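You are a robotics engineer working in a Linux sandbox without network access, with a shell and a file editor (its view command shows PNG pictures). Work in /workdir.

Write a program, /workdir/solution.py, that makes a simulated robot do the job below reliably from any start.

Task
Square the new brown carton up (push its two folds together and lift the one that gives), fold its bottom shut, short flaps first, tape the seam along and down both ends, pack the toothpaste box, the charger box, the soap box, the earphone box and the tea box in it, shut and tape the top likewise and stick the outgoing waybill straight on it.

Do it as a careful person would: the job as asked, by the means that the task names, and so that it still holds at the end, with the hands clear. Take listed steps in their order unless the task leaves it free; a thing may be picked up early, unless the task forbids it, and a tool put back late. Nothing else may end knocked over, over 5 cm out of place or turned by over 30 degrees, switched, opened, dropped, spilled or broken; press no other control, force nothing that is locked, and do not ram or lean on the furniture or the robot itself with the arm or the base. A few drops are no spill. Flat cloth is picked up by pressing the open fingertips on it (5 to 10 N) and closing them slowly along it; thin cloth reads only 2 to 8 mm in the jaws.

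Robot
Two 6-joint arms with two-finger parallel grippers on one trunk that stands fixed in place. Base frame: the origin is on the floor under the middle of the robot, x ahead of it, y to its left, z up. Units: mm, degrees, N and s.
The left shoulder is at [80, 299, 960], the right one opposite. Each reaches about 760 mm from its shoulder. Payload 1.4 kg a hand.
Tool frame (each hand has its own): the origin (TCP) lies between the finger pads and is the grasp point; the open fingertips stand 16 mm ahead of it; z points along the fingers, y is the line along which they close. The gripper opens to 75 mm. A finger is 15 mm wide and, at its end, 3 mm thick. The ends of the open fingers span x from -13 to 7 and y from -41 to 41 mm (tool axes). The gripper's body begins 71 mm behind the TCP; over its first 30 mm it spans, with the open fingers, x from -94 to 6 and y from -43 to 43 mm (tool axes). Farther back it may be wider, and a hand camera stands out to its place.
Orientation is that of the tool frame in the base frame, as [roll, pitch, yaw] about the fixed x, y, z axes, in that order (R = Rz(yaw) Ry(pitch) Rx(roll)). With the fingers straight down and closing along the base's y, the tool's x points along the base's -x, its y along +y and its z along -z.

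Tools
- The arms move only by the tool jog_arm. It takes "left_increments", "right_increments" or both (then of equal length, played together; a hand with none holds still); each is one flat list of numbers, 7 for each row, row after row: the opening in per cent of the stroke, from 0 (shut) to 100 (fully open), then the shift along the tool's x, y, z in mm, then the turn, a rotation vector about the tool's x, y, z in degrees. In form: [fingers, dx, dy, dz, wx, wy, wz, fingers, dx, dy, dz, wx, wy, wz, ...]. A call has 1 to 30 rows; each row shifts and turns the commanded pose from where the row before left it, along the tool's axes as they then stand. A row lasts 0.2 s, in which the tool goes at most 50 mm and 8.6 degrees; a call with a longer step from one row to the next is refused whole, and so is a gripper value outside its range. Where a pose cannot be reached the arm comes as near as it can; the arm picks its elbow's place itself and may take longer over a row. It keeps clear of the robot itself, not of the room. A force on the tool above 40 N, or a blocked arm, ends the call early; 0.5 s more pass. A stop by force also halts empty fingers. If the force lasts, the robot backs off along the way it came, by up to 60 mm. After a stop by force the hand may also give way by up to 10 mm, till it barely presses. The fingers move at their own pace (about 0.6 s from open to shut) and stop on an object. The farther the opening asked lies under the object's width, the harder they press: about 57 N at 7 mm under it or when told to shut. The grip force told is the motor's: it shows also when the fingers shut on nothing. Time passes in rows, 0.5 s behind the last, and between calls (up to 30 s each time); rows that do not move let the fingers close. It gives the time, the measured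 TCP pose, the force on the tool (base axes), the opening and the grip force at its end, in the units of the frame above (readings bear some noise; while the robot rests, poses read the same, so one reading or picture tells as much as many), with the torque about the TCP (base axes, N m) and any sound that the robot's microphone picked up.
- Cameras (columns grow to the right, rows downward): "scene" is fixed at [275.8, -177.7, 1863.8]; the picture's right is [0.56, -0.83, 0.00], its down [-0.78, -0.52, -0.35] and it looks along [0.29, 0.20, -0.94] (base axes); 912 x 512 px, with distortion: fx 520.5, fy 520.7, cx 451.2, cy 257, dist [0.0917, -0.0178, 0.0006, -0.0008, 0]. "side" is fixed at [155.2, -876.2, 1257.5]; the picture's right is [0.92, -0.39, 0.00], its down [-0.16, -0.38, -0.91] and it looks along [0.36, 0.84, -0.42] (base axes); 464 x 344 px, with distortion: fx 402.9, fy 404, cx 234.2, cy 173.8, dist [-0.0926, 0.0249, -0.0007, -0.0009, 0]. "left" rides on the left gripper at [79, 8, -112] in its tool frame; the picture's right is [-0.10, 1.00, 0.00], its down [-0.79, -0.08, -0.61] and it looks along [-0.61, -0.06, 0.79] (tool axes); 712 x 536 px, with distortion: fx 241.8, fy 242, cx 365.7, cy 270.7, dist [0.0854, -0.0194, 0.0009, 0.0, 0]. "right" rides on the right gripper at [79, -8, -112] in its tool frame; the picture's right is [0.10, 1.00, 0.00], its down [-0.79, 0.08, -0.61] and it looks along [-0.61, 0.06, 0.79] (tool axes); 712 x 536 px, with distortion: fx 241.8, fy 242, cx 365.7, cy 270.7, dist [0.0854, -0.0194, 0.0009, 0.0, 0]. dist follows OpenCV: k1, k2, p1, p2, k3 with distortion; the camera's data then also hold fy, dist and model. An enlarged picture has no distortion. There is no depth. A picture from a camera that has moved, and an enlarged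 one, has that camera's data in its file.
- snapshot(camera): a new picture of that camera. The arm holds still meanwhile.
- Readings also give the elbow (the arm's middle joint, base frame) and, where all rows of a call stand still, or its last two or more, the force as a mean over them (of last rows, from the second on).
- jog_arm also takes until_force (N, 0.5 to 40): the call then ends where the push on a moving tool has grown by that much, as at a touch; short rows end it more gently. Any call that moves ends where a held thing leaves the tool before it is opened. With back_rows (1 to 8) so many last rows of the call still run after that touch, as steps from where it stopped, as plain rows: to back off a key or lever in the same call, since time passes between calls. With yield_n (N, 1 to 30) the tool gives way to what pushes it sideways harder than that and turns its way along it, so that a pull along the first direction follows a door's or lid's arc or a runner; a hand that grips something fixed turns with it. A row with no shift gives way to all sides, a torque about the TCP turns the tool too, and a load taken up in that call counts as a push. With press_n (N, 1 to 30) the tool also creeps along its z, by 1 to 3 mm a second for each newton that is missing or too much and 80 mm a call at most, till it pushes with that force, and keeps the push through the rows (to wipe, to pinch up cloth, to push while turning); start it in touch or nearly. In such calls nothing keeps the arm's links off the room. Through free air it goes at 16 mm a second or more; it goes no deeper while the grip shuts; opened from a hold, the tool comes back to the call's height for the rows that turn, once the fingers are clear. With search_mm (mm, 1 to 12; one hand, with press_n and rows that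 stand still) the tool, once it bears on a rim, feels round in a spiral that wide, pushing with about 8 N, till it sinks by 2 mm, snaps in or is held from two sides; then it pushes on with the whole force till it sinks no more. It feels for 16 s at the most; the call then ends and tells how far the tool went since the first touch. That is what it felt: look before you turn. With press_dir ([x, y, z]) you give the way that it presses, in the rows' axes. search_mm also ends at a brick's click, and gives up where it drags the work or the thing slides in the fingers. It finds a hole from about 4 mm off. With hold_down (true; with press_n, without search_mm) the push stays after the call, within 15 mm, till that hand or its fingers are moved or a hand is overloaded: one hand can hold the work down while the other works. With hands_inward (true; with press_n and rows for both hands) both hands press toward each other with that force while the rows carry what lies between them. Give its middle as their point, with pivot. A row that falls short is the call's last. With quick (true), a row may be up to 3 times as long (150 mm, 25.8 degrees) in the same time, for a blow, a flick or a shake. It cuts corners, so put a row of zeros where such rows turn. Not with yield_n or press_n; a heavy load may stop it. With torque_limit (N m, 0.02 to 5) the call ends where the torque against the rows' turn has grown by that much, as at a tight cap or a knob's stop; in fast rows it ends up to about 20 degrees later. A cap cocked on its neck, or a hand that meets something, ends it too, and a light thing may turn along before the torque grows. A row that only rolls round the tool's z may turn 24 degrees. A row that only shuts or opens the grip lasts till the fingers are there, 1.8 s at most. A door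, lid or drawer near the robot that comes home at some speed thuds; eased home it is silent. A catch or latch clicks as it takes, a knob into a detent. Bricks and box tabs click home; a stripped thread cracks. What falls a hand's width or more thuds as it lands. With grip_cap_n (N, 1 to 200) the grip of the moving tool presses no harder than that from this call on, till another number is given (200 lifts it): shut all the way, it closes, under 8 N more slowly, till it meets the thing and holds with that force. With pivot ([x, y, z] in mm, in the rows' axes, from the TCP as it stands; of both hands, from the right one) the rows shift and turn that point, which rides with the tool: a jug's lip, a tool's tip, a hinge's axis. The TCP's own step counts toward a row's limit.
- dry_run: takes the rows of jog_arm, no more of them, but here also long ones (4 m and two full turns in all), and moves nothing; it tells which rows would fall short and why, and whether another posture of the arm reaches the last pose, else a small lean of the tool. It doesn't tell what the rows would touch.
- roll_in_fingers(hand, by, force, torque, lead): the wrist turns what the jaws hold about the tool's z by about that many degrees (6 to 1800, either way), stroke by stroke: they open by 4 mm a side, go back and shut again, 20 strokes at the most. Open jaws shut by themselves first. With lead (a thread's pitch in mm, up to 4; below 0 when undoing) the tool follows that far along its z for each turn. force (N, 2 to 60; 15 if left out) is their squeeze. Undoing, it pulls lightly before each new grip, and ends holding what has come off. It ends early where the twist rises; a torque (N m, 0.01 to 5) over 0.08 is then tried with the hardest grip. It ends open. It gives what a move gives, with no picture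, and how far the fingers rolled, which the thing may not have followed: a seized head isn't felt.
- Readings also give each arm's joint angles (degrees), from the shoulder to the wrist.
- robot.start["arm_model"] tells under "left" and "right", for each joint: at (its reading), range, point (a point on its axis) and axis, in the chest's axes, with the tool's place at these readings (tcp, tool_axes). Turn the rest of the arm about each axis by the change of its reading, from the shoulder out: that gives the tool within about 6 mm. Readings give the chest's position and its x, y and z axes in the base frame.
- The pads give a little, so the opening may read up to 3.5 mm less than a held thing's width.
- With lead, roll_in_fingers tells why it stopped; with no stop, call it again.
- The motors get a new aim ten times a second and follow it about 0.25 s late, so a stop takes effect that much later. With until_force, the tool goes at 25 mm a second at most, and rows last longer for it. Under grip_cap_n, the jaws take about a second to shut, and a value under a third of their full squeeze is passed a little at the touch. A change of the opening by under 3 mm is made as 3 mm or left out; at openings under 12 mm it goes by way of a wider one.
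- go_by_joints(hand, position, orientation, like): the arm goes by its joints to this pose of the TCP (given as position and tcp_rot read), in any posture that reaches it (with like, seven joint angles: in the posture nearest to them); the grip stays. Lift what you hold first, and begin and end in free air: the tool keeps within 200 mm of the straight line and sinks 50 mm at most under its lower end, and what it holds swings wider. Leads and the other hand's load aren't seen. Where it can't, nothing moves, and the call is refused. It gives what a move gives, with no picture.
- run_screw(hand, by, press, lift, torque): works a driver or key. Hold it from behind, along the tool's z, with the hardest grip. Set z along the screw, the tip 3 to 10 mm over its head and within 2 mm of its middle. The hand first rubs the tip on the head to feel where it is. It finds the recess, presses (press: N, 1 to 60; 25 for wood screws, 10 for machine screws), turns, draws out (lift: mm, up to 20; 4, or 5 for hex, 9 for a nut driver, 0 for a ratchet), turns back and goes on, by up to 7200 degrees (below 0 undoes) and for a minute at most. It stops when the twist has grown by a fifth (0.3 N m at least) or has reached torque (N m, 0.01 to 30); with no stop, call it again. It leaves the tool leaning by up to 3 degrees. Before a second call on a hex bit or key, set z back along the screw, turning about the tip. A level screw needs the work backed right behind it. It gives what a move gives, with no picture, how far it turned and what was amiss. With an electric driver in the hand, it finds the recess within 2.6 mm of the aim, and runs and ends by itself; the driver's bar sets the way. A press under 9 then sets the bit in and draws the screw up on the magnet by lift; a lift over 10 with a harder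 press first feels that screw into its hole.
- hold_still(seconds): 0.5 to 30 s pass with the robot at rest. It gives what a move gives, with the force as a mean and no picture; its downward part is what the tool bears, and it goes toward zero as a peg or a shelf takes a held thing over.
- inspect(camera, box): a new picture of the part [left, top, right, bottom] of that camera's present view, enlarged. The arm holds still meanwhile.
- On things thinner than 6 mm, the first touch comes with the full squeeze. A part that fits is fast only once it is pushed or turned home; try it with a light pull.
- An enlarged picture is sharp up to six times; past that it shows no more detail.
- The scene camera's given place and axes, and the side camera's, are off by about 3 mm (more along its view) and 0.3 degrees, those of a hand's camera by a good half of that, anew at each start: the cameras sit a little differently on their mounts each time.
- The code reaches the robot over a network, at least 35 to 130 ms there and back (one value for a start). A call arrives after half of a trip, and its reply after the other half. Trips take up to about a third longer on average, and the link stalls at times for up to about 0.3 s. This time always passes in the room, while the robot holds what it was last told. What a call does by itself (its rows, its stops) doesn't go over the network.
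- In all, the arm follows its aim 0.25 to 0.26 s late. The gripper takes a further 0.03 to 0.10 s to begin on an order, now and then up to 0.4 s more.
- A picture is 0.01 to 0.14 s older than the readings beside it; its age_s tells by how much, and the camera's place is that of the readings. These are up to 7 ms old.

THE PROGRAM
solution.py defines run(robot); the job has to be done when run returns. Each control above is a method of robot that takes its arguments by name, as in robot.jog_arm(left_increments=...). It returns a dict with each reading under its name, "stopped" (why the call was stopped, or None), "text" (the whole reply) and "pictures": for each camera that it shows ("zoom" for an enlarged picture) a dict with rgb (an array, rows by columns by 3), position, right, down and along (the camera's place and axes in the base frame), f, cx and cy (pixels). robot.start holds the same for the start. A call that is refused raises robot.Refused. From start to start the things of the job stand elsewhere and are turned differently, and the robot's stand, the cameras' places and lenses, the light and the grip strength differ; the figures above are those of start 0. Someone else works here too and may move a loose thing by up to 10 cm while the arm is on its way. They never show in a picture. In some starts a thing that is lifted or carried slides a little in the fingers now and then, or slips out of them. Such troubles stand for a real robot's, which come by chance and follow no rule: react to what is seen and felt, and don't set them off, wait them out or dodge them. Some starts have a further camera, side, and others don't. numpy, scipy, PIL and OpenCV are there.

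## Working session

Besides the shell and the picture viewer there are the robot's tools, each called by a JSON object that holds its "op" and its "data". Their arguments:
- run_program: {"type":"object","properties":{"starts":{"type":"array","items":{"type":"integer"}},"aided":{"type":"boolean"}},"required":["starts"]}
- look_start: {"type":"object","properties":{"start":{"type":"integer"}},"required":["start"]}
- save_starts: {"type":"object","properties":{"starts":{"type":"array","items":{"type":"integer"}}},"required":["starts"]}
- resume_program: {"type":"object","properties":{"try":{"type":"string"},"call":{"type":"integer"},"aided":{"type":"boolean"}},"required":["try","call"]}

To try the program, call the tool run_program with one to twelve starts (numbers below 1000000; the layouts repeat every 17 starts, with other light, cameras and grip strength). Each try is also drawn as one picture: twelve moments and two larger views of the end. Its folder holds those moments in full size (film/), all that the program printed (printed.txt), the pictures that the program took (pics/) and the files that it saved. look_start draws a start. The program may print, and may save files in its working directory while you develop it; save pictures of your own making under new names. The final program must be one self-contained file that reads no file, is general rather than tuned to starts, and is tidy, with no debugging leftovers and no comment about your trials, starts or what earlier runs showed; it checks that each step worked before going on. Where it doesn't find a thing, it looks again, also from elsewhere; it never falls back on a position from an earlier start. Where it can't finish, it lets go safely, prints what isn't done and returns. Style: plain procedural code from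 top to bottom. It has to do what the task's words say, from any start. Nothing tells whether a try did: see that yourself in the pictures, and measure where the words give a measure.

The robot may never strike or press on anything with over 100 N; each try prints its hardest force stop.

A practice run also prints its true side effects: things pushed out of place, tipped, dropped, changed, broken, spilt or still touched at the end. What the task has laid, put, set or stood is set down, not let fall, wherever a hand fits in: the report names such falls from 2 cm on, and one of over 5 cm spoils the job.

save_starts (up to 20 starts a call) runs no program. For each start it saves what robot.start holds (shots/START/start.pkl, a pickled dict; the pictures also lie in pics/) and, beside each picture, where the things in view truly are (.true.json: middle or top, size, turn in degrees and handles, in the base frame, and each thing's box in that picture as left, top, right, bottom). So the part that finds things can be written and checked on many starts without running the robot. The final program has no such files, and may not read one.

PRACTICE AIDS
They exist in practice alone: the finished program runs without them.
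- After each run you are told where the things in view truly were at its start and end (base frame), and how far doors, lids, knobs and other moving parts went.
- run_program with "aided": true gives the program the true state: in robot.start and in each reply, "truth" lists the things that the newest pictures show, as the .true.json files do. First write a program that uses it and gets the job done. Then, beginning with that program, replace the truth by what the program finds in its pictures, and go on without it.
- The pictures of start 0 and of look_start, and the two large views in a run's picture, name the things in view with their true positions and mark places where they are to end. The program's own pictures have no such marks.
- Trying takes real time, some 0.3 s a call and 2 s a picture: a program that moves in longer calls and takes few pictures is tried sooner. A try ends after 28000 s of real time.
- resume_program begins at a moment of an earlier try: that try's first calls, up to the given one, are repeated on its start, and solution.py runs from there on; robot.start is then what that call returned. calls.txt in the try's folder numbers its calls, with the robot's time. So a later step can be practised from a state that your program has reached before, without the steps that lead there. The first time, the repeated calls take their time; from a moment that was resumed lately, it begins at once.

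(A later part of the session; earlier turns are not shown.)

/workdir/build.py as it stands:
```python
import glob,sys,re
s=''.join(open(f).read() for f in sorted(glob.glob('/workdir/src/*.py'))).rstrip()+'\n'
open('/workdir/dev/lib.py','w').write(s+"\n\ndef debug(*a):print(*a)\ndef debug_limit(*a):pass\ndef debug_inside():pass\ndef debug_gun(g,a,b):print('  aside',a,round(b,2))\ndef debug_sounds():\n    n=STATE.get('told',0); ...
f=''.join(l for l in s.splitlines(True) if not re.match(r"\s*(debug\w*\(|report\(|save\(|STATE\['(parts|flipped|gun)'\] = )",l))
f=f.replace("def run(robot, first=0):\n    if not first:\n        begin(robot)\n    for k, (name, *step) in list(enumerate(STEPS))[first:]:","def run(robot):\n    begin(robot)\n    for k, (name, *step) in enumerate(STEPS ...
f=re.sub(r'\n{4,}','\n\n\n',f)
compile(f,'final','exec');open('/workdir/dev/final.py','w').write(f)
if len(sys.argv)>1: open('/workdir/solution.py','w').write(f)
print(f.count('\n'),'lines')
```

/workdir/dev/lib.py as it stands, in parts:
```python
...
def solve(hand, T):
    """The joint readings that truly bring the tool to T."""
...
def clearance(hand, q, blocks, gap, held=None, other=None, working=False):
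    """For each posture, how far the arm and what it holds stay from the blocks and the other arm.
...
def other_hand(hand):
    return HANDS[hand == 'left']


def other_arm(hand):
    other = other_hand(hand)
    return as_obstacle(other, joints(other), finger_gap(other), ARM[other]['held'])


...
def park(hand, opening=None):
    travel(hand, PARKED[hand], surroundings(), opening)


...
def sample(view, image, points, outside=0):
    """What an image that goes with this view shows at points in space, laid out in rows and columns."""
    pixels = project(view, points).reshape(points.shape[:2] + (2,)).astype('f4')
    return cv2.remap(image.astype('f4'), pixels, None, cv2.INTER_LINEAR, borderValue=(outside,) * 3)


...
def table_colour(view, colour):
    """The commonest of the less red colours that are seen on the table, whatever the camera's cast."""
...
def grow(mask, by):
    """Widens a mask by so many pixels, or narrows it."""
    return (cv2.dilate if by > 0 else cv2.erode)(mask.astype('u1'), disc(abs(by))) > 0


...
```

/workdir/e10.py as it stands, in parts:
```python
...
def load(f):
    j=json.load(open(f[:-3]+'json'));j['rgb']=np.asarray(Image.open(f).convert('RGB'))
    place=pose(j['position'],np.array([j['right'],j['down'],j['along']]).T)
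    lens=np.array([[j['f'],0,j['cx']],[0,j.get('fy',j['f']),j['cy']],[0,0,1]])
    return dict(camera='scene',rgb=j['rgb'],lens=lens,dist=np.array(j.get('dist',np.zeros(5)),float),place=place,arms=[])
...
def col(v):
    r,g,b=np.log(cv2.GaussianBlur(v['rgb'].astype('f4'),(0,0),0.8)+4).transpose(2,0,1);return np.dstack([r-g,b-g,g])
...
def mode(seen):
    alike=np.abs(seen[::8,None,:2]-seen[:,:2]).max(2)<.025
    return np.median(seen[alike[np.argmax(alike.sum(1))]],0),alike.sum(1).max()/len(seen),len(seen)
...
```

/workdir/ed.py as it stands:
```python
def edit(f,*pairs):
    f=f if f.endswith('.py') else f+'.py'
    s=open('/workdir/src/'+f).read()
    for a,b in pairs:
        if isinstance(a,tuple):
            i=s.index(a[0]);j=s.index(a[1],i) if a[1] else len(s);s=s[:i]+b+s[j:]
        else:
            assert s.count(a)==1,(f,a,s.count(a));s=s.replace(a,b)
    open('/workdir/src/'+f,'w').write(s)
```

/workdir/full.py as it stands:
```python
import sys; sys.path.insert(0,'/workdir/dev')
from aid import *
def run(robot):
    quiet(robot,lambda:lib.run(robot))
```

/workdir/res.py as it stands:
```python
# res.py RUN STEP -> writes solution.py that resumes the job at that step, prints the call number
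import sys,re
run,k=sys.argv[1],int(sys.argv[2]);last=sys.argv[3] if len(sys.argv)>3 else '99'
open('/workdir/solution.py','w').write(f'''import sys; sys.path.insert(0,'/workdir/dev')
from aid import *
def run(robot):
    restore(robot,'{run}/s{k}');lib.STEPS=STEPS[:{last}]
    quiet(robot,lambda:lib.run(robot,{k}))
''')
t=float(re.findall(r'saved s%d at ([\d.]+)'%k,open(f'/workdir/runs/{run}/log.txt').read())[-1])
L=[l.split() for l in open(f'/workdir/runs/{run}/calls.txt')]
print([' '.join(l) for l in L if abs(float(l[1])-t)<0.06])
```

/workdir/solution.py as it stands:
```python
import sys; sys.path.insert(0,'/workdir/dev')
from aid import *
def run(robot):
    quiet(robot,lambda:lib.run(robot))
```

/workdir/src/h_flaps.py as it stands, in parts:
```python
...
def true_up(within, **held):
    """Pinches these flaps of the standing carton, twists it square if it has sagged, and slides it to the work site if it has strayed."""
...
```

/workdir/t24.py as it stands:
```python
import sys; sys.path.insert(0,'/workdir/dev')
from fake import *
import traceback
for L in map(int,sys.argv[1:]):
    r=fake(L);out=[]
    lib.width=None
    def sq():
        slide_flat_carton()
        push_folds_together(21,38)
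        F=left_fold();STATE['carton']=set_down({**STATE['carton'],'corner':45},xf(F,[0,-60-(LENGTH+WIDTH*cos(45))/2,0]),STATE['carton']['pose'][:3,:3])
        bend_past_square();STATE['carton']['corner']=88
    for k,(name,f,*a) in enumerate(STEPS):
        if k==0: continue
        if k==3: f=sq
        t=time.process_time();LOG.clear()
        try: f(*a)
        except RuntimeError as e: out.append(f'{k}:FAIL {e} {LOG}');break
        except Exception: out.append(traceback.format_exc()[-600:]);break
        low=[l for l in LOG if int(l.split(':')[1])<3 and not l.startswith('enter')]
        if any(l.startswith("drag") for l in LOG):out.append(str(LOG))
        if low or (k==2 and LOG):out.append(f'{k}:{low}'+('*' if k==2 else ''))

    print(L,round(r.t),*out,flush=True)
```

```bash
cd /workdir && python - <<'E'
from ed import edit
edit('c_room',('''    """Takes both hands to their poses, first the one whose place is the freer."""
    first, second = sorted(poses, key=lambda hand: -clearance(hand, solve(hand, poses[hand]), [], 40, None, other_arm(hand))[0])
    if clearance(first, solve(first, poses[first]), [], 40, None, other_arm(first))[0] < 15:
        park(second)
    for hand in (first, second):
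''','''    """Takes the hands to their poses, first the one whose place is the freer."""
    room = {hand: clearance(hand, solve(hand, T), [], 40, None, other_arm(hand))[0] for hand, T in poses.items()}
    hands = sorted(poses, key=room.get, reverse=True)
    if room[hands[0]] < 15:
        park(other_hand(hands[0]))
    for hand in hands:
'''))
E
python build.py; python res.py 148_start226 7 9; cat dev/fake.py | head -50; (timeout 500 python t24.py 16 5 2>&1 | grep -v -i "warn\|reply = ")
```

```text
2504 lines
['554 617.5 s jog_arm']
from off import *
import copy
LAY=pickle.load(open('/workdir/dev/layouts.pkl','rb'))
GUNS={}
class Fake:
    class Refused(Exception):pass
    def __init__(s):
        s.T={h:PARKED[h].copy() for h in HANDS};s.gap={h:75. for h in HANDS};s.t=0;s.n=0;s.width={h:2.6 for h in HANDS};s.start=s.reply()
    def reply(s):
        r=dict(stopped=None,text='',clock=s.t)
        for h in HANDS:
            T=links(h,ARM[h]['q'])[1] if h in ARM and s.n else s.T[h]
            r.update({h+'_position':T[:3,3],h+'_tcp_rot':Rotation.from_matrix(T[:3,:3]).as_euler('xyz',degrees=True),h+'_finger_gap':s.gap[h],h+'_contact_force':np.zeros(3),h+'_grip_force':0})
        return r
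    def jog_arm(s,**k):
        s.n+=1
        for h in HANDS:
            if h+'_increments' in k:
                r=np.reshape(k[h+'_increments'],(-1,7));s.gap[h]=max(r[-1,0]*.75,s.width[h]);n=len(r)
        s.t+=.2*n+.6;return s.reply()
    def hold_still(s,seconds):s.t+=seconds;return s.reply()
def fake(layout):
    STATE.clear();ARM.clear();THINGS.clear();r=Fake();begin(r);L=copy.deepcopy(LAY[layout])
    THINGS.update(L['things']);STATE.update(walls=L['walls'],front=L['front'],left=L['left'],carton=flat_carton(*L['flat']))
    if 'gun' not in THINGS:THINGS['gun']=pose([L['front']+60,L['flat'][1]-300,TABLE])
    lib.report=lambda tag:None;lib.save=lambda n:0;lib.print=lambda *a:None
    lib.find_carton=lambda *a,**k:0
    lib.carton_moved=lambda:False
    def ft(name,hand):r.width[hand]=SHAPES[name][0]['size'][1]-1.5
    lib.find_thing=ft
    def lg(hand,o,f=lib.__dict__.setdefault('_let_go',lib.let_go)):r.width[hand]=2.6;f(hand,o)
    lib.let_go=lg
    lib.search_near=lambda n,v:(1,THINGS[n])
    lib.looks_alike=lambda *a:1
    lib.touch_down=lambda **p:(follow(**p),{h:0 for h in p})[1]
    lib.look=lambda *a,**k:None
    lib.seen_aside=lambda grip:(0,1)
    lib.see_label=lambda v,T,l:T
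    lib.heard=lambda s,n:s=='rip'
    LOG.clear();lib.choose=quiet_choose
    return r
LOG=[]
def quiet_choose(what,options,scores):
    b=int(np.argmax(scores));LOG.append(f'{what.split()[0]}:{scores[b]:.0f}')
    if scores[b]<-2:fail('no room to '+what)
    return options[b]
16 1256
5 1228 1:['take:-0', 'take:-0'] 2:[]* 20:['take:-0']
```

{"op": "resume_program", "data": {"try": "148_start226", "call": 554, "aided": true}}

```text
start 226: the program ran to its end; ended at 851 s after 209 calls; force stops 2, the hardest at 44 N; side effects: none; picture: runs/149_start226/film.png
truly, at the start (base frame, mm): new brown carton middle [350.0, 60.0, 752.0], turned -90.0 degrees; toothpaste box middle [250.0, 403.0, 767.0], turned -106.0 degrees; new brown carton inside top [305.0, 60.0, 828.0], turned -90.0 degrees; charger box middle [538.0, 76.0, 767.0], turned -22.0 degrees; soap box middle [374.0, 387.0, 765.0], turned 83.0 degrees; earphone box middle [506.0, 279.0, 764.0], turned 173.0 degrees; tea box middle [236.0, 237.0, 770.0], turned -86.0 degrees; outgoing waybill middle [340.0, -455.0, 825.0], turned -90.0 degrees; new brown carton back bottom flap middle [261.0, -90.0, 761.0], turned to 0.0 degrees (shut 90.0, open 0.0); new brown carton front bottom flap middle [261.0, 60.0, 752.0], turned to 0.0 degrees (shut 90.0, open 0.0); new brown carton back wall middle [350.0, -90.0, 761.0], turned to 178.0 degrees (shut 90.0, open 0.0); new brown carton left bottom flap middle [265.0, 95.0, 758.0], turned to 0.0 degrees (shut 90.0, open 0.0); new brown carton right bottom flap middle [265.0, -125.0, 754.0], turned to -0.0 degrees (shut 90.0, open 0.0); new brown carton left wall middle [350.0, 95.0, 758.0], turned to 2.0 degrees (shut 90.0, open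 0.0); new brown carton right wall middle [350.0, -125.0, 754.0], turned to 2.0 degrees (shut 90.0, open 0.0); new brown carton back top flap middle [439.0, -90.0, 761.0], turned to 0.0 degrees (shut 90.0, open 0.0)
truly, at the end (base frame, mm): new brown carton middle [361.0, -112.0, 876.0], turned -36.0 degrees; toothpaste box middle [250.0, 403.0, 767.0], turned -106.0 degrees; new brown carton inside top [406.0, -50.0, 921.0], turned -36.0 degrees; charger box middle [526.0, 413.0, 767.0], turned 86.0 degrees; soap box middle [374.0, 387.0, 765.0], turned 83.0 degrees; earphone box middle [506.0, 279.0, 764.0], turned 173.0 degrees; tea box middle [268.0, 277.0, 770.0], turned -89.0 degrees; outgoing waybill middle [340.0, -455.0, 825.0], turned -90.0 degrees; door lever middle [39.0, 522.0, 1021.0], turned to -0.0 degrees (shut 0.0, open 40.0); new brown carton front bottom flap middle [383.0, -81.0, 927.0], turned to 90.3 degrees (shut 90.0, open 0.0); label feeder middle [376.0, -455.0, 787.0], turned -90.0 degrees; new brown carton front top flap middle [361.0, -111.0, 788.0], turned to 1.4 degrees (shut 90.0, open 0.0); new brown carton left bottom flap middle [345.0, -5.0, 923.0], turned to 90.0 degrees (shut 90.0, open 0.0); new brown carton right bottom flap middle [464.0, -93.0, 923.0], turned to 90.0 degrees (shut 90.0, open 0.0); new brown carton left wall middle [314.0, 17.0, 876.0], turned to 90.8 degrees (shut 90.0, open 0.0); new brown carton back bottom flap middle [426.0, -17.0, 927.0], turned to 90.3 degrees (shut 90.0, open 0.0)
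truly, parts that move: new brown carton back bottom flap turns from 90 (shut) to 0 (open) degrees: 0 at the start, -11.3 to 90.3 on the way, 90.3 at the end; new brown carton front bottom flap turns from 90 (shut) to 0 (open) degrees: 0 at the start, -0.8 to 90.3 on the way, 90.3 at the end; new brown carton back wall turns from 90 (shut) to 0 (open) degrees: 178 at the start, 45 to 178 on the way, 89.2 at the end; new brown carton left bottom flap turns from 90 (shut) to 0 (open) degrees: 0 at the start, 0 to 147.4 on the way, 90 at the end; new brown carton right bottom flap turns from 90 (shut) to 0 (open) degrees: -0 at the start, -0 to 144.2 on the way, 90 at the end; new brown carton left wall turns from 90 (shut) to 0 (open) degrees: 2 at the start, 2 to 135 on the way, 90.8 at the end; new brown carton right wall turns from 90 (shut) to 0 (open) degrees: 2 at the start, 2 to 135 on the way, 90.8 at the end; new brown carton back top flap turns from 90 (shut) to 0 (open) degrees: 0 at the start, 0 to 4.8 on the way, 0.2 at the end
STEP 8 tape the bottom | cuts 0 retries 0 | Done.
```

{"op": "save_starts", "data": {"starts": [1020,1021,1022,1023,1024,1025,1026,1027,1028,1029,1030,1031,1032,1033,1034,1035,1036,1037,1038,1039]}}

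```text
shots/1020: start.pkl, pics/000_scene.true.json, pics/000_right.true.json, pics/000_left.true.json, pics/000_side.true.json
shots/1021: start.pkl, pics/000_scene.true.json, pics/000_right.true.json, pics/000_left.true.json, pics/000_side.true.json
shots/1022: start.pkl, pics/000_scene.true.json, pics/000_right.true.json, pics/000_left.true.json, pics/000_side.true.json
shots/1023: start.pkl, pics/000_scene.true.json, pics/000_right.true.json, pics/000_left.true.json, pics/000_side.true.json
shots/1024: start.pkl, pics/000_scene.true.json, pics/000_right.true.json, pics/000_left.true.json, pics/000_side.true.json
shots/1025: start.pkl, pics/000_scene.true.json, pics/000_right.true.json, pics/000_left.true.json, pics/000_side.true.json
shots/1026: start.pkl, pics/000_scene.true.json, pics/000_right.true.json, pics/000_left.true.json, pics/000_side.true.json
shots/1027: start.pkl, pics/000_scene.true.json, pics/000_right.true.json, pics/000_left.true.json, pics/000_side.true.json
shots/1028: start.pkl, pics/000_scene.true.json, pics/000_right.true.json, pics/000_left.true.json, pics/000_side.true.json
shots/1029: start.pkl, pics/000_scene.true.json, pics/000_right.true.json, pics/000_left.true.json, pics/000_side.true.json
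shots/1030: start.pkl, pics/000_scene.true.json, pics/000_right.true.json, pics/000_left.true.json, pics/000_side.true.json
shots/1031: start.pkl, pics/000_scene.true.json, pics/000_right.true.json, pics/000_left.true.json, pics/000_side.true.json
shots/1032: start.pkl, pics/000_scene.true.json, pics/000_right.true.json, pics/000_left.true.json, pics/000_side.true.json
shots/1033: start.pkl, pics/000_scene.true.json, pics/000_right.true.json, pics/000_left.true.json, pics/000_side.true.json
shots/1034: start.pkl, pics/000_scene.true.json, pics/000_right.true.json, pics/000_left.true.json, pics/000_side.true.json
shots/1035: start.pkl, pics/000_scene.true.json, pics/000_right.true.json, pics/000_left.true.json, pics/000_side.true.json
shots/1036: start.pkl, pics/000_scene.true.json, pics/000_right.true.json, pics/000_left.true.json, pics/000_side.true.json
shots/1037: start.pkl, pics/000_scene.true.json, pics/000_right.true.json, pics/000_left.true.json, pics/000_side.true.json
shots/1038: start.pkl, pics/000_scene.true.json, pics/000_right.true.json, pics/000_left.true.json, pics/000_side.true.json
shots/1039: start.pkl, pics/000_scene.true.json, pics/000_right.true.json, pics/000_left.true.json, pics/000_side.true.json
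```

{"op": "save_starts", "data": {"starts": [1040,1041,1042,1043,1044,1045,1046,1047,1048,1049,1050,1051,1052,1053,1054,1055,1056,1057,1058,1059]}}

```text
shots/1040: start.pkl, pics/000_scene.true.json, pics/000_right.true.json, pics/000_left.true.json, pics/000_side.true.json
shots/1041: start.pkl, pics/000_scene.true.json, pics/000_right.true.json, pics/000_left.true.json, pics/000_side.true.json
shots/1042: start.pkl, pics/000_scene.true.json, pics/000_right.true.json, pics/000_left.true.json, pics/000_side.true.json
shots/1043: start.pkl, pics/000_scene.true.json, pics/000_right.true.json, pics/000_left.true.json, pics/000_side.true.json
shots/1044: start.pkl, pics/000_scene.true.json, pics/000_right.true.json, pics/000_left.true.json, pics/000_side.true.json
shots/1045: start.pkl, pics/000_scene.true.json, pics/000_right.true.json, pics/000_left.true.json, pics/000_side.true.json
shots/1046: start.pkl, pics/000_scene.true.json, pics/000_right.true.json, pics/000_left.true.json, pics/000_side.true.json
shots/1047: start.pkl, pics/000_scene.true.json, pics/000_right.true.json, pics/000_left.true.json, pics/000_side.true.json
shots/1048: start.pkl, pics/000_scene.true.json, pics/000_right.true.json, pics/000_left.true.json, pics/000_side.true.json
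shots/1049: start.pkl, pics/000_scene.true.json, pics/000_right.true.json, pics/000_left.true.json, pics/000_side.true.json
shots/1050: start.pkl, pics/000_scene.true.json, pics/000_right.true.json, pics/000_left.true.json, pics/000_side.true.json
shots/1051: start.pkl, pics/000_scene.true.json, pics/000_right.true.json, pics/000_left.true.json, pics/000_side.true.json
shots/1052: start.pkl, pics/000_scene.true.json, pics/000_right.true.json, pics/000_left.true.json, pics/000_side.true.json
shots/1053: start.pkl, pics/000_scene.true.json, pics/000_right.true.json, pics/000_left.true.json, pics/000_side.true.json
shots/1054: start.pkl, pics/000_scene.true.json, pics/000_right.true.json, pics/000_left.true.json, pics/000_side.true.json
shots/1055: start.pkl, pics/000_scene.true.json, pics/000_right.true.json, pics/000_left.true.json, pics/000_side.true.json
shots/1056: start.pkl, pics/000_scene.true.json, pics/000_right.true.json, pics/000_left.true.json, pics/000_side.true.json
shots/1057: start.pkl, pics/000_scene.true.json, pics/000_right.true.json, pics/000_left.true.json, pics/000_side.true.json
shots/1058: start.pkl, pics/000_scene.true.json, pics/000_right.true.json, pics/000_left.true.json, pics/000_side.true.json
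shots/1059: start.pkl, pics/000_scene.true.json, pics/000_right.true.json, pics/000_left.true.json, pics/000_side.true.json
```

{"op": "save_starts", "data": {"starts": [1060,1061,1062,1063,1064,1065,1066,1067,1068,1069,1070,1071,1072,1073,1074,1075,1076,1077,1078,1079]}}

```text
shots/1060: start.pkl, pics/000_scene.true.json, pics/000_right.true.json, pics/000_left.true.json, pics/000_side.true.json
shots/1061: start.pkl, pics/000_scene.true.json, pics/000_right.true.json, pics/000_left.true.json, pics/000_side.true.json
shots/1062: start.pkl, pics/000_scene.true.json, pics/000_right.true.json, pics/000_left.true.json, pics/000_side.true.json
shots/1063: start.pkl, pics/000_scene.true.json, pics/000_right.true.json, pics/000_left.true.json, pics/000_side.true.json
shots/1064: start.pkl, pics/000_scene.true.json, pics/000_right.true.json, pics/000_left.true.json, pics/000_side.true.json
shots/1065: start.pkl, pics/000_scene.true.json, pics/000_right.true.json, pics/000_left.true.json, pics/000_side.true.json
shots/1066: start.pkl, pics/000_scene.true.json, pics/000_right.true.json, pics/000_left.true.json, pics/000_side.true.json
shots/1067: start.pkl, pics/000_scene.true.json, pics/000_right.true.json, pics/000_left.true.json, pics/000_side.true.json
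shots/1068: start.pkl, pics/000_scene.true.json, pics/000_right.true.json, pics/000_left.true.json, pics/000_side.true.json
shots/1069: start.pkl, pics/000_scene.true.json, pics/000_right.true.json, pics/000_left.true.json, pics/000_side.true.json
shots/1070: start.pkl, pics/000_scene.true.json, pics/000_right.true.json, pics/000_left.true.json, pics/000_side.true.json
shots/1071: start.pkl, pics/000_scene.true.json, pics/000_right.true.json, pics/000_left.true.json, pics/000_side.true.json
shots/1072: start.pkl, pics/000_scene.true.json, pics/000_right.true.json, pics/000_left.true.json, pics/000_side.true.json
shots/1073: start.pkl, pics/000_scene.true.json, pics/000_right.true.json, pics/000_left.true.json, pics/000_side.true.json
shots/1074: start.pkl, pics/000_scene.true.json, pics/000_right.true.json, pics/000_left.true.json, pics/000_side.true.json
shots/1075: start.pkl, pics/000_scene.true.json, pics/000_right.true.json, pics/000_left.true.json, pics/000_side.true.json
shots/1076: start.pkl, pics/000_scene.true.json, pics/000_right.true.json, pics/000_left.true.json, pics/000_side.true.json
shots/1077: start.pkl, pics/000_scene.true.json, pics/000_right.true.json, pics/000_left.true.json, pics/000_side.true.json
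shots/1078: start.pkl, pics/000_scene.true.json, pics/000_right.true.json, pics/000_left.true.json, pics/000_side.true.json
shots/1079: start.pkl, pics/000_scene.true.json, pics/000_right.true.json, pics/000_left.true.json, pics/000_side.true.json
```

{"op": "save_starts", "data": {"starts": [1080,1081,1082,1083,1084,1085,1086,1087,1088,1089,1090,1091,1092,1093,1094,1095,1096,1097,1098,1099]}}

```text
shots/1080: start.pkl, pics/000_scene.true.json, pics/000_right.true.json, pics/000_left.true.json, pics/000_side.true.json
shots/1081: start.pkl, pics/000_scene.true.json, pics/000_right.true.json, pics/000_left.true.json, pics/000_side.true.json
shots/1082: start.pkl, pics/000_scene.true.json, pics/000_right.true.json, pics/000_left.true.json, pics/000_side.true.json
shots/1083: start.pkl, pics/000_scene.true.json, pics/000_right.true.json, pics/000_left.true.json, pics/000_side.true.json
shots/1084: start.pkl, pics/000_scene.true.json, pics/000_right.true.json, pics/000_left.true.json, pics/000_side.true.json
shots/1085: start.pkl, pics/000_scene.true.json, pics/000_right.true.json, pics/000_left.true.json, pics/000_side.true.json
shots/1086: start.pkl, pics/000_scene.true.json, pics/000_right.true.json, pics/000_left.true.json, pics/000_side.true.json
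shots/1087: start.pkl, pics/000_scene.true.json, pics/000_right.true.json, pics/000_left.true.json, pics/000_side.true.json
shots/1088: start.pkl, pics/000_scene.true.json, pics/000_right.true.json, pics/000_left.true.json, pics/000_side.true.json
shots/1089: start.pkl, pics/000_scene.true.json, pics/000_right.true.json, pics/000_left.true.json, pics/000_side.true.json
shots/1090: start.pkl, pics/000_scene.true.json, pics/000_right.true.json, pics/000_left.true.json, pics/000_side.true.json
shots/1091: start.pkl, pics/000_scene.true.json, pics/000_right.true.json, pics/000_left.true.json, pics/000_side.true.json
shots/1092: start.pkl, pics/000_scene.true.json, pics/000_right.true.json, pics/000_left.true.json, pics/000_side.true.json
shots/1093: start.pkl, pics/000_scene.true.json, pics/000_right.true.json, pics/000_left.true.json, pics/000_side.true.json
shots/1094: start.pkl, pics/000_scene.true.json, pics/000_right.true.json, pics/000_left.true.json, pics/000_side.true.json
shots/1095: start.pkl, pics/000_scene.true.json, pics/000_right.true.json, pics/000_left.true.json, pics/000_side.true.json
shots/1096: start.pkl, pics/000_scene.true.json, pics/000_right.true.json, pics/000_left.true.json, pics/000_side.true.json
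shots/1097: start.pkl, pics/000_scene.true.json, pics/000_right.true.json, pics/000_left.true.json, pics/000_side.true.json
shots/1098: start.pkl, pics/000_scene.true.json, pics/000_right.true.json, pics/000_left.true.json, pics/000_side.true.json
shots/1099: start.pkl, pics/000_scene.true.json, pics/000_right.true.json, pics/000_left.true.json, pics/000_side.true.json
```

{"op": "save_starts", "data": {"starts": [1100,1101,1102,1103,1104,1105,1106,1107,1108,1109,1110,1111,1112,1113,1114,1115,1116,1117,1118,1119]}}

```text
shots/1100: start.pkl, pics/000_scene.true.json, pics/000_right.true.json, pics/000_left.true.json, pics/000_side.true.json
shots/1101: start.pkl, pics/000_scene.true.json, pics/000_right.true.json, pics/000_left.true.json, pics/000_side.true.json
shots/1102: start.pkl, pics/000_scene.true.json, pics/000_right.true.json, pics/000_left.true.json, pics/000_side.true.json
shots/1103: start.pkl, pics/000_scene.true.json, pics/000_right.true.json, pics/000_left.true.json, pics/000_side.true.json
shots/1104: start.pkl, pics/000_scene.true.json, pics/000_right.true.json, pics/000_left.true.json, pics/000_side.true.json
shots/1105: start.pkl, pics/000_scene.true.json, pics/000_right.true.json, pics/000_left.true.json, pics/000_side.true.json
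shots/1106: start.pkl, pics/000_scene.true.json, pics/000_right.true.json, pics/000_left.true.json, pics/000_side.true.json
shots/1107: start.pkl, pics/000_scene.true.json, pics/000_right.true.json, pics/000_left.true.json, pics/000_side.true.json
shots/1108: start.pkl, pics/000_scene.true.json, pics/000_right.true.json, pics/000_left.true.json, pics/000_side.true.json
shots/1109: start.pkl, pics/000_scene.true.json, pics/000_right.true.json, pics/000_left.true.json, pics/000_side.true.json
shots/1110: start.pkl, pics/000_scene.true.json, pics/000_right.true.json, pics/000_left.true.json, pics/000_side.true.json
shots/1111: start.pkl, pics/000_scene.true.json, pics/000_right.true.json, pics/000_left.true.json, pics/000_side.true.json
shots/1112: start.pkl, pics/000_scene.true.json, pics/000_right.true.json, pics/000_left.true.json, pics/000_side.true.json
shots/1113: start.pkl, pics/000_scene.true.json, pics/000_right.true.json, pics/000_left.true.json, pics/000_side.true.json
shots/1114: start.pkl, pics/000_scene.true.json, pics/000_right.true.json, pics/000_left.true.json, pics/000_side.true.json
shots/1115: start.pkl, pics/000_scene.true.json, pics/000_right.true.json, pics/000_left.true.json, pics/000_side.true.json
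shots/1116: start.pkl, pics/000_scene.true.json, pics/000_right.true.json, pics/000_left.true.json, pics/000_side.true.json
shots/1117: start.pkl, pics/000_scene.true.json, pics/000_right.true.json, pics/000_left.true.json, pics/000_side.true.json
shots/1118: start.pkl, pics/000_scene.true.json, pics/000_right.true.json, pics/000_left.true.json, pics/000_side.true.json
shots/1119: start.pkl, pics/000_scene.true.json, pics/000_right.true.json, pics/000_left.true.json, pics/000_side.true.json
```

```bash
cd /workdir && cat > e18.py <<'E'
from e10 import *
import pickle
def stats(f):
    v=load(f);c=col(v);x=sample(v,c,G).reshape(-1,3);x=x[x[:,2]>3.9]
    y=x[np.abs(x[:,0]-np.percentile(x[:,0],20))<.12];m,sh,n=mode(y)
    tab=grow(np.hypot(c[...,0]-m[0],c[...,1]-m[1])<.06,-3)&(c[...,2]>m[2]-.3)
    g=v['rgb'].astype('f4').mean(2);hp=g-cv2.GaussianBlur(g,(0,0),1.2)
    grain=hp[tab].std() if tab.any() else 0
    a,b=(cv2.GaussianBlur(g,(0,0),s) for s in (.6,2.5));G1,G2=(np.hypot(cv2.Sobel(i,-1,1,0),cv2.Sobel(i,-1,0,1)) for i in (a,b));e=G2>np.percentile(G2,97)
    return [*m,grain,G1[e].mean()/G2[e].mean(),(v['rgb'].max(2)>252).mean()]
rows={}
for d in glob.glob('/workdir/shots/1???')+glob.glob('/workdir/runs/14[146]_*'):
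    s=int(d.split('/')[-1].split('start')[-1]);j=json.load(open(d+'/pics/000_scene.json'))
    rows[s]=np.r_[np.ravel([stats(d+f'/pics/000_{c}.png') for c in('scene','left','right')]),j['f']/np.linalg.norm(np.array(j['position'])-[400,0,750]),j['position']]
pickle.dump(rows,open('/tmp/cams.pkl','wb'))
S=np.array(list(rows));A=np.array(list(rows.values()));new=S>=1000
names=[c+' '+n for c in('scene','left','right') for n in('red','blue','light','grain','sharp','clip')]+['scale','x','y','z']
for k,n in enumerate(names):
    o=np.argsort(A[new,k]);s,a=S[new][o],A[new,k][o]
    print('%-12s run %.2f..%.2f | low'%(n,A[~new,k].min(),A[~new,k].max()),*['%d:%.2f'%p for p in zip(s[:2],a[:2])],'high',*['%d:%.2f'%p for p in zip(s[-2:],a[-2:])])
E
python e18.py
```

```text
scene red    run -0.17..-0.05 | low 1012:-0.22 1054:-0.20 high 1052:-0.04 1040:-0.03
scene blue   run -0.25..-0.11 | low 1030:-0.24 1052:-0.24 high 1038:-0.08 1046:-0.08
scene light  run 4.82..5.28 | low 1002:4.73 1094:4.75 high 1050:5.29 1070:5.42
scene grain  run 0.63..1.89 | low 1063:0.61 1017:0.65 high 1024:1.94 1018:1.97
scene sharp  run 1.52..1.75 | low 1022:1.50 1017:1.52 high 1054:1.82 1046:1.82
scene clip   run 0.00..0.09 | low 1096:0.00 1009:0.00 high 1093:0.11 1070:0.28
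left red     run -0.20..-0.08 | low 1112:-0.18 1080:-0.18 high 1051:-0.05 1107:-0.04
left blue    run -0.24..-0.11 | low 1043:-0.30 1004:-0.28 high 1066:-0.11 1117:-0.11
left light   run 4.81..5.37 | low 1094:4.69 1098:4.75 high 1117:5.28 1111:5.28
left grain   run 0.79..2.23 | low 1099:0.70 1004:0.74 high 1088:2.12 1036:2.13
left sharp   run 1.48..1.94 | low 1105:1.48 1071:1.49 high 1083:1.93 1076:1.96
left clip    run 0.00..0.05 | low 1096:0.00 1095:0.00 high 1111:0.03 1015:0.03
right red    run -0.20..-0.00 | low 1080:-0.21 1000:-0.19 high 1002:-0.07 1059:-0.06
right blue   run -0.27..-0.11 | low 1004:-0.27 1048:-0.25 high 1019:-0.08 1000:-0.07
right light  run 4.83..5.21 | low 1047:4.73 1091:4.81 high 1092:5.27 1117:5.34
right grain  run 0.73..2.15 | low 1108:0.67 1040:0.68 high 1073:2.30 1022:2.42
right sharp  run 1.48..1.86 | low 1063:1.45 1045:1.45 high 1044:1.78 1023:1.79
right clip   run 0.00..0.04 | low 1096:0.00 1039:0.00 high 1117:0.01 1092:0.06
scale        run 0.34..0.58 | low 1106:0.29 1022:0.33 high 1054:0.59 1072:0.59
x            run -27.20..779.80 | low 1041:-71.30 1074:-61.60 high 1099:734.70 1018:762.50
y            run -238.60..353.70 | low 1105:-332.00 1088:-327.50 high 1119:407.70 1005:436.60
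z            run 1799.00..2252.00 | low 1095:1488.50 1036:1798.50 high 1101:2236.60 1009:2268.60
```

```bash
cd /workdir && cp full.py solution.py
```

```text
(no output)
```

{"op": "run_program", "data": {"starts": [1070,1094,1106,1022,1095,1117,1041,1018,1105,1005,1040,1012], "aided": true}}

```text
start 1070: the program ran to its end; ended at 1823 s after 1462 calls; force stops 0; side effects: none; picture: runs/155_start1070/film.png
truly, at the start (base frame, mm): new brown carton middle [500.0, 110.0, 752.0], turned -90.0 degrees; toothpaste box middle [378.0, 442.0, 767.0], turned -103.0 degrees; new brown carton inside top [455.0, 110.0, 828.0], turned -90.0 degrees; charger box middle [420.0, 312.0, 767.0], turned 28.0 degrees; soap box middle [568.0, 400.0, 765.0], turned 120.0 degrees; earphone box middle [683.0, 219.0, 764.0], turned 124.0 degrees; tea box middle [666.0, 398.0, 770.0], turned -55.0 degrees; outgoing waybill middle [490.0, -405.0, 825.0], turned -90.0 degrees; new brown carton back bottom flap middle [411.0, -40.0, 761.0], turned to 0.0 degrees (shut 90.0, open 0.0); door lever middle [189.0, 572.0, 1021.0], turned to -0.0 degrees (shut 0.0, open 40.0); new brown carton right bottom flap middle [415.0, -75.0, 754.0], turned to -0.0 degrees (shut 90.0, open 0.0); new brown carton front bottom flap middle [411.0, 110.0, 752.0], turned to 0.0 degrees (shut 90.0, open 0.0); new brown carton left bottom flap middle [415.0, 145.0, 758.0], turned to 0.0 degrees (shut 90.0, open 0.0); new brown carton back wall middle [500.0, -40.0, 761.0], turned to 178.0 degrees (shut 90.0, open 0.0); new brown carton right wall middle [500.0, -75.0, 754.0], turned to 2.0 degrees (shut 90.0, open 0.0); new brown carton left wall middle [500.0, 145.0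, 758.0], turned to 2.0 degrees (shut 90.0, open 0.0)
truly, at the end (base frame, mm): new brown carton middle [505.0, -11.0, 802.0], turned -132.0 degrees; new brown carton inside top [448.0, 40.0, 758.0], turned -132.0 degrees; earphone box middle [385.0, 17.0, 801.0], turned 48.0 degrees; tea box middle [457.0, 3.0, 811.0], turned -131.0 degrees; outgoing waybill middle [475.0, 17.0, 855.0], turned -42.0 degrees; door lever middle [189.0, 572.0, 1021.0], turned to -0.0 degrees (shut 0.0, open 40.0); new brown carton back wall middle [390.0, 90.0, 802.0], turned to 90.7 degrees (shut 90.0, open 0.0); new brown carton back top flap middle [418.0, 64.0, 853.0], turned to 89.6 degrees (shut 90.0, open 0.0); new brown carton right wall middle [373.0, -44.0, 802.0], turned to 89.3 degrees (shut 90.0, open 0.0); new brown carton right top flap middle [398.0, -15.0, 849.0], turned to 90.0 degrees (shut 90.0, open 0.0); new brown carton left top flap middle [497.0, 94.0, 848.0], turned to 91.0 degrees (shut 90.0, open 0.0); door middle [-100.0, 572.0, 999.0], turned to 0.0 degrees (shut 0.0, open 100.0); label feeder middle [526.0, -405.0, 787.0], turned -90.0 degrees; new brown carton left wall middle [522.0, 123.0, 802.0], turned to 89.3 degrees (shut 90.0, open 0.0); blue tape gun middle [529.0, -253.0, 779.0], turned 10.0 degrees; new brown carton right bottom flap middle [398.0, -15.0, 755.0], turned to 89.7 degrees (shut 90.0, open 0.0)
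truly, parts that move: new brown carton back bottom flap turns from 90 (shut) to 0 (open) degrees: 0 at the start, -10.1 to 90.4 on the way, 90 at the end; door lever turns from 0 (shut) to 40 (open) degrees: -0 at the start, -0 to -0 on the way, -0 at the end; new brown carton right bottom flap turns from 90 (shut) to 0 (open) degrees: -0 at the start, -0.1 to 146.3 on the way, 89.7 at the end; new brown carton front bottom flap turns from 90 (shut) to 0 (open) degrees: 0 at the start, -0.3 to 90.4 on the way, 90 at the end; new brown carton left bottom flap turns from 90 (shut) to 0 (open) degrees: 0 at the start, 0 to 149.7 on the way, 89.7 at the end; new brown carton back wall turns from 90 (shut) to 0 (open) degrees: 178 at the start, 45 to 178 on the way, 90.7 at the end; new brown carton right wall turns from 90 (shut) to 0 (open) degrees: 2 at the start, 2 to 135 on the way, 89.3 at the end; new brown carton left wall turns from 90 (shut) to 0 (open) degrees: 2 at the start, 2 to 109.8 on the way, 89.3 at the end
STEP 23 have the waybill straight | cuts 0 retries 1 | Done.

start 1094: the program ran to its end; ended at 1803 s after 1545 calls; force stops 0; side effects: none; picture: runs/155_start1094/film.png
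truly, at the start (base frame, mm): new brown carton middle [407.0, 63.0, 752.0], turned -73.0 degrees; toothpaste box middle [563.0, 280.0, 767.0], turned -107.0 degrees; new brown carton inside top [364.0, 50.0, 828.0], turned -73.0 degrees; charger box middle [656.0, 434.0, 767.0], turned 131.0 degrees; soap box middle [689.0, 286.0, 765.0], turned 119.0 degrees; earphone box middle [406.0, 430.0, 764.0], turned 159.0 degrees; tea box middle [399.0, 265.0, 770.0], turned -89.0 degrees; outgoing waybill middle [353.0, -494.0, 825.0], turned -83.0 degrees; new brown carton front bottom flap middle [322.0, 37.0, 752.0], turned to 0.0 degrees (shut 90.0, open 0.0); new brown carton left bottom flap middle [315.0, 72.0, 758.0], turned to 0.0 degrees (shut 90.0, open 0.0); new brown carton back bottom flap middle [365.0, -106.0, 761.0], turned to 0.0 degrees (shut 90.0, open 0.0); new brown carton right bottom flap middle [379.0, -139.0, 754.0], turned to -0.0 degrees (shut 90.0, open 0.0); new brown carton left wall middle [397.0, 96.0, 758.0], turned to 2.0 degrees (shut 90.0, open 0.0); new brown carton back wall middle [450.0, -81.0, 761.0], turned to 178.0 degrees (shut 90.0, open 0.0); new brown carton right wall middle [460.0, -114.0, 754.0], turned to 2.0 degrees (shut 90.0, open 0.0); door lever middle [139.0, 522.0, 1021.0], turned to -0.0 degrees (shut 0.0, open 40.0)
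truly, at the end (base frame, mm): new brown carton middle [482.0, -13.0, 802.0], turned -132.0 degrees; new brown carton inside top [425.0, 38.0, 758.0], turned -132.0 degrees; earphone box middle [361.0, 17.0, 801.0], turned -132.0 degrees; outgoing waybill middle [454.0, 9.0, 855.0], turned -40.0 degrees; door lever middle [139.0, 522.0, 1021.0], turned to -0.0 degrees (shut 0.0, open 40.0); new brown carton back wall middle [368.0, 89.0, 802.0], turned to 90.0 degrees (shut 90.0, open 0.0); new brown carton back top flap middle [397.0, 64.0, 853.0], turned to 89.7 degrees (shut 90.0, open 0.0); label feeder middle [388.0, -490.0, 787.0], turned -83.0 degrees; new brown carton right wall middle [351.0, -45.0, 802.0], turned to 90.0 degrees (shut 90.0, open 0.0); new brown carton right top flap middle [376.0, -17.0, 849.0], turned to 90.0 degrees (shut 90.0, open 0.0); new brown carton left top flap middle [474.0, 93.0, 849.0], turned to 90.3 degrees (shut 90.0, open 0.0); blue tape gun middle [476.0, -327.0, 779.0], turned -3.0 degrees; new brown carton left wall middle [500.0, 121.0, 802.0], turned to 90.0 degrees (shut 90.0, open 0.0); new brown carton front top flap middle [454.0, 12.0, 853.0], turned to 90.3 degrees (shut 90.0, open 0.0); new brown carton right bottom flap middle [376.0, -17.0, 755.0], turned to 89.7 degrees (shut 90.0, open 0.0); door middle [-150.0, 522.0, 999.0], turned to 0.0 degrees (shut 0.0, open 100.0)
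truly, parts that move: new brown carton front bottom flap turns from 90 (shut) to 0 (open) degrees: 0 at the start, 0 to 90.4 on the way, 90 at the end; new brown carton left bottom flap turns from 90 (shut) to 0 (open) degrees: 0 at the start, -0.7 to 150 on the way, 89.7 at the end; new brown carton back bottom flap turns from 90 (shut) to 0 (open) degrees: 0 at the start, -10.6 to 90.3 on the way, 90 at the end; new brown carton right bottom flap turns from 90 (shut) to 0 (open) degrees: -0 at the start, -0 to 147 on the way, 89.7 at the end; new brown carton left wall turns from 90 (shut) to 0 (open) degrees: 2 at the start, 2 to 106.9 on the way, 90 at the end; new brown carton back wall turns from 90 (shut) to 0 (open) degrees: 178 at the start, 45 to 178 on the way, 90 at the end; new brown carton right wall turns from 90 (shut) to 0 (open) degrees: 2 at the start, 2 to 135 on the way, 90 at the end; door lever turns from 0 (shut) to 40 (open) degrees: -0 at the start, -0 to -0 on the way, -0 at the end
STEP 23 have the waybill straight | cuts 0 retries 3 | Done.

start 1106: the program ran to its end; ended at 621 s after 612 calls; force stops 0; side effects: none; picture: runs/155_start1106/film.png
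truly, at the start (base frame, mm): new brown carton middle [542.0, 140.0, 752.0], turned -103.0 degrees; toothpaste box middle [337.0, 377.0, 767.0], turned -102.0 degrees; new brown carton inside top [498.0, 149.0, 828.0], turned -103.0 degrees; charger box middle [432.0, 334.0, 767.0], turned -159.0 degrees; soap box middle [501.0, 439.0, 765.0], turned 71.0 degrees; earphone box middle [554.0, 339.0, 764.0], turned 0.0 degrees; tea box middle [604.0, 479.0, 770.0], turned -55.0 degrees; outgoing waybill middle [537.0, -392.0, 825.0], turned -95.0 degrees; new brown carton right bottom flap middle [418.0, -22.0, 754.0], turned to -0.0 degrees (shut 90.0, open 0.0); new brown carton back bottom flap middle [422.0, 13.0, 761.0], turned to 0.0 degrees (shut 90.0, open 0.0); new brown carton left bottom flap middle [467.0, 192.0, 758.0], turned to 0.0 degrees (shut 90.0, open 0.0); new brown carton front bottom flap middle [455.0, 159.0, 752.0], turned to 0.0 degrees (shut 90.0, open 0.0); new brown carton back wall middle [509.0, -7.0, 761.0], turned to 178.0 degrees (shut 90.0, open 0.0); new brown carton left wall middle [549.0, 174.0, 758.0], turned to 2.0 degrees (shut 90.0, open 0.0); door lever middle [139.0, 622.0, 1021.0], turned to -0.0 degrees (shut 0.0, open 40.0); blue tape gun middle [524.0, -218.0, 779.0], turned -2.0 degrees
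truly, at the end (base frame, mm): new brown carton middle [462.0, -189.0, 876.0], turned -36.0 degrees; toothpaste box middle [337.0, 377.0, 767.0], turned -102.0 degrees; new brown carton inside top [507.0, -126.0, 921.0], turned -36.0 degrees; charger box middle [432.0, 334.0, 767.0], turned -159.0 degrees; soap box middle [501.0, 439.0, 765.0], turned 71.0 degrees; earphone box middle [554.0, 339.0, 764.0], turned 0.0 degrees; tea box middle [604.0, 479.0, 770.0], turned -55.0 degrees; outgoing waybill middle [537.0, -392.0, 825.0], turned -95.0 degrees; new brown carton front bottom flap middle [462.0, -189.0, 965.0], turned to 0.5 degrees (shut 90.0, open 0.0); blue tape gun middle [372.0, -321.0, 779.0], turned 50.0 degrees; door lever middle [139.0, 622.0, 1021.0], turned to -0.0 degrees (shut 0.0, open 40.0); new brown carton left bottom flap middle [446.0, -82.0, 922.0], turned to 91.6 degrees (shut 90.0, open 0.0); new brown carton left wall middle [415.0, -60.0, 876.0], turned to 90.8 degrees (shut 90.0, open 0.0); new brown carton front top flap middle [463.0, -188.0, 788.0], turned to 0.8 degrees (shut 90.0, open 0.0); new brown carton left top flap middle [416.0, -61.0, 792.0], turned to 1.0 degrees (shut 90.0, open 0.0); new brown carton right bottom flap middle [566.0, -169.0, 929.0], turned to 80.9 degrees (shut 90.0, open 0.0)
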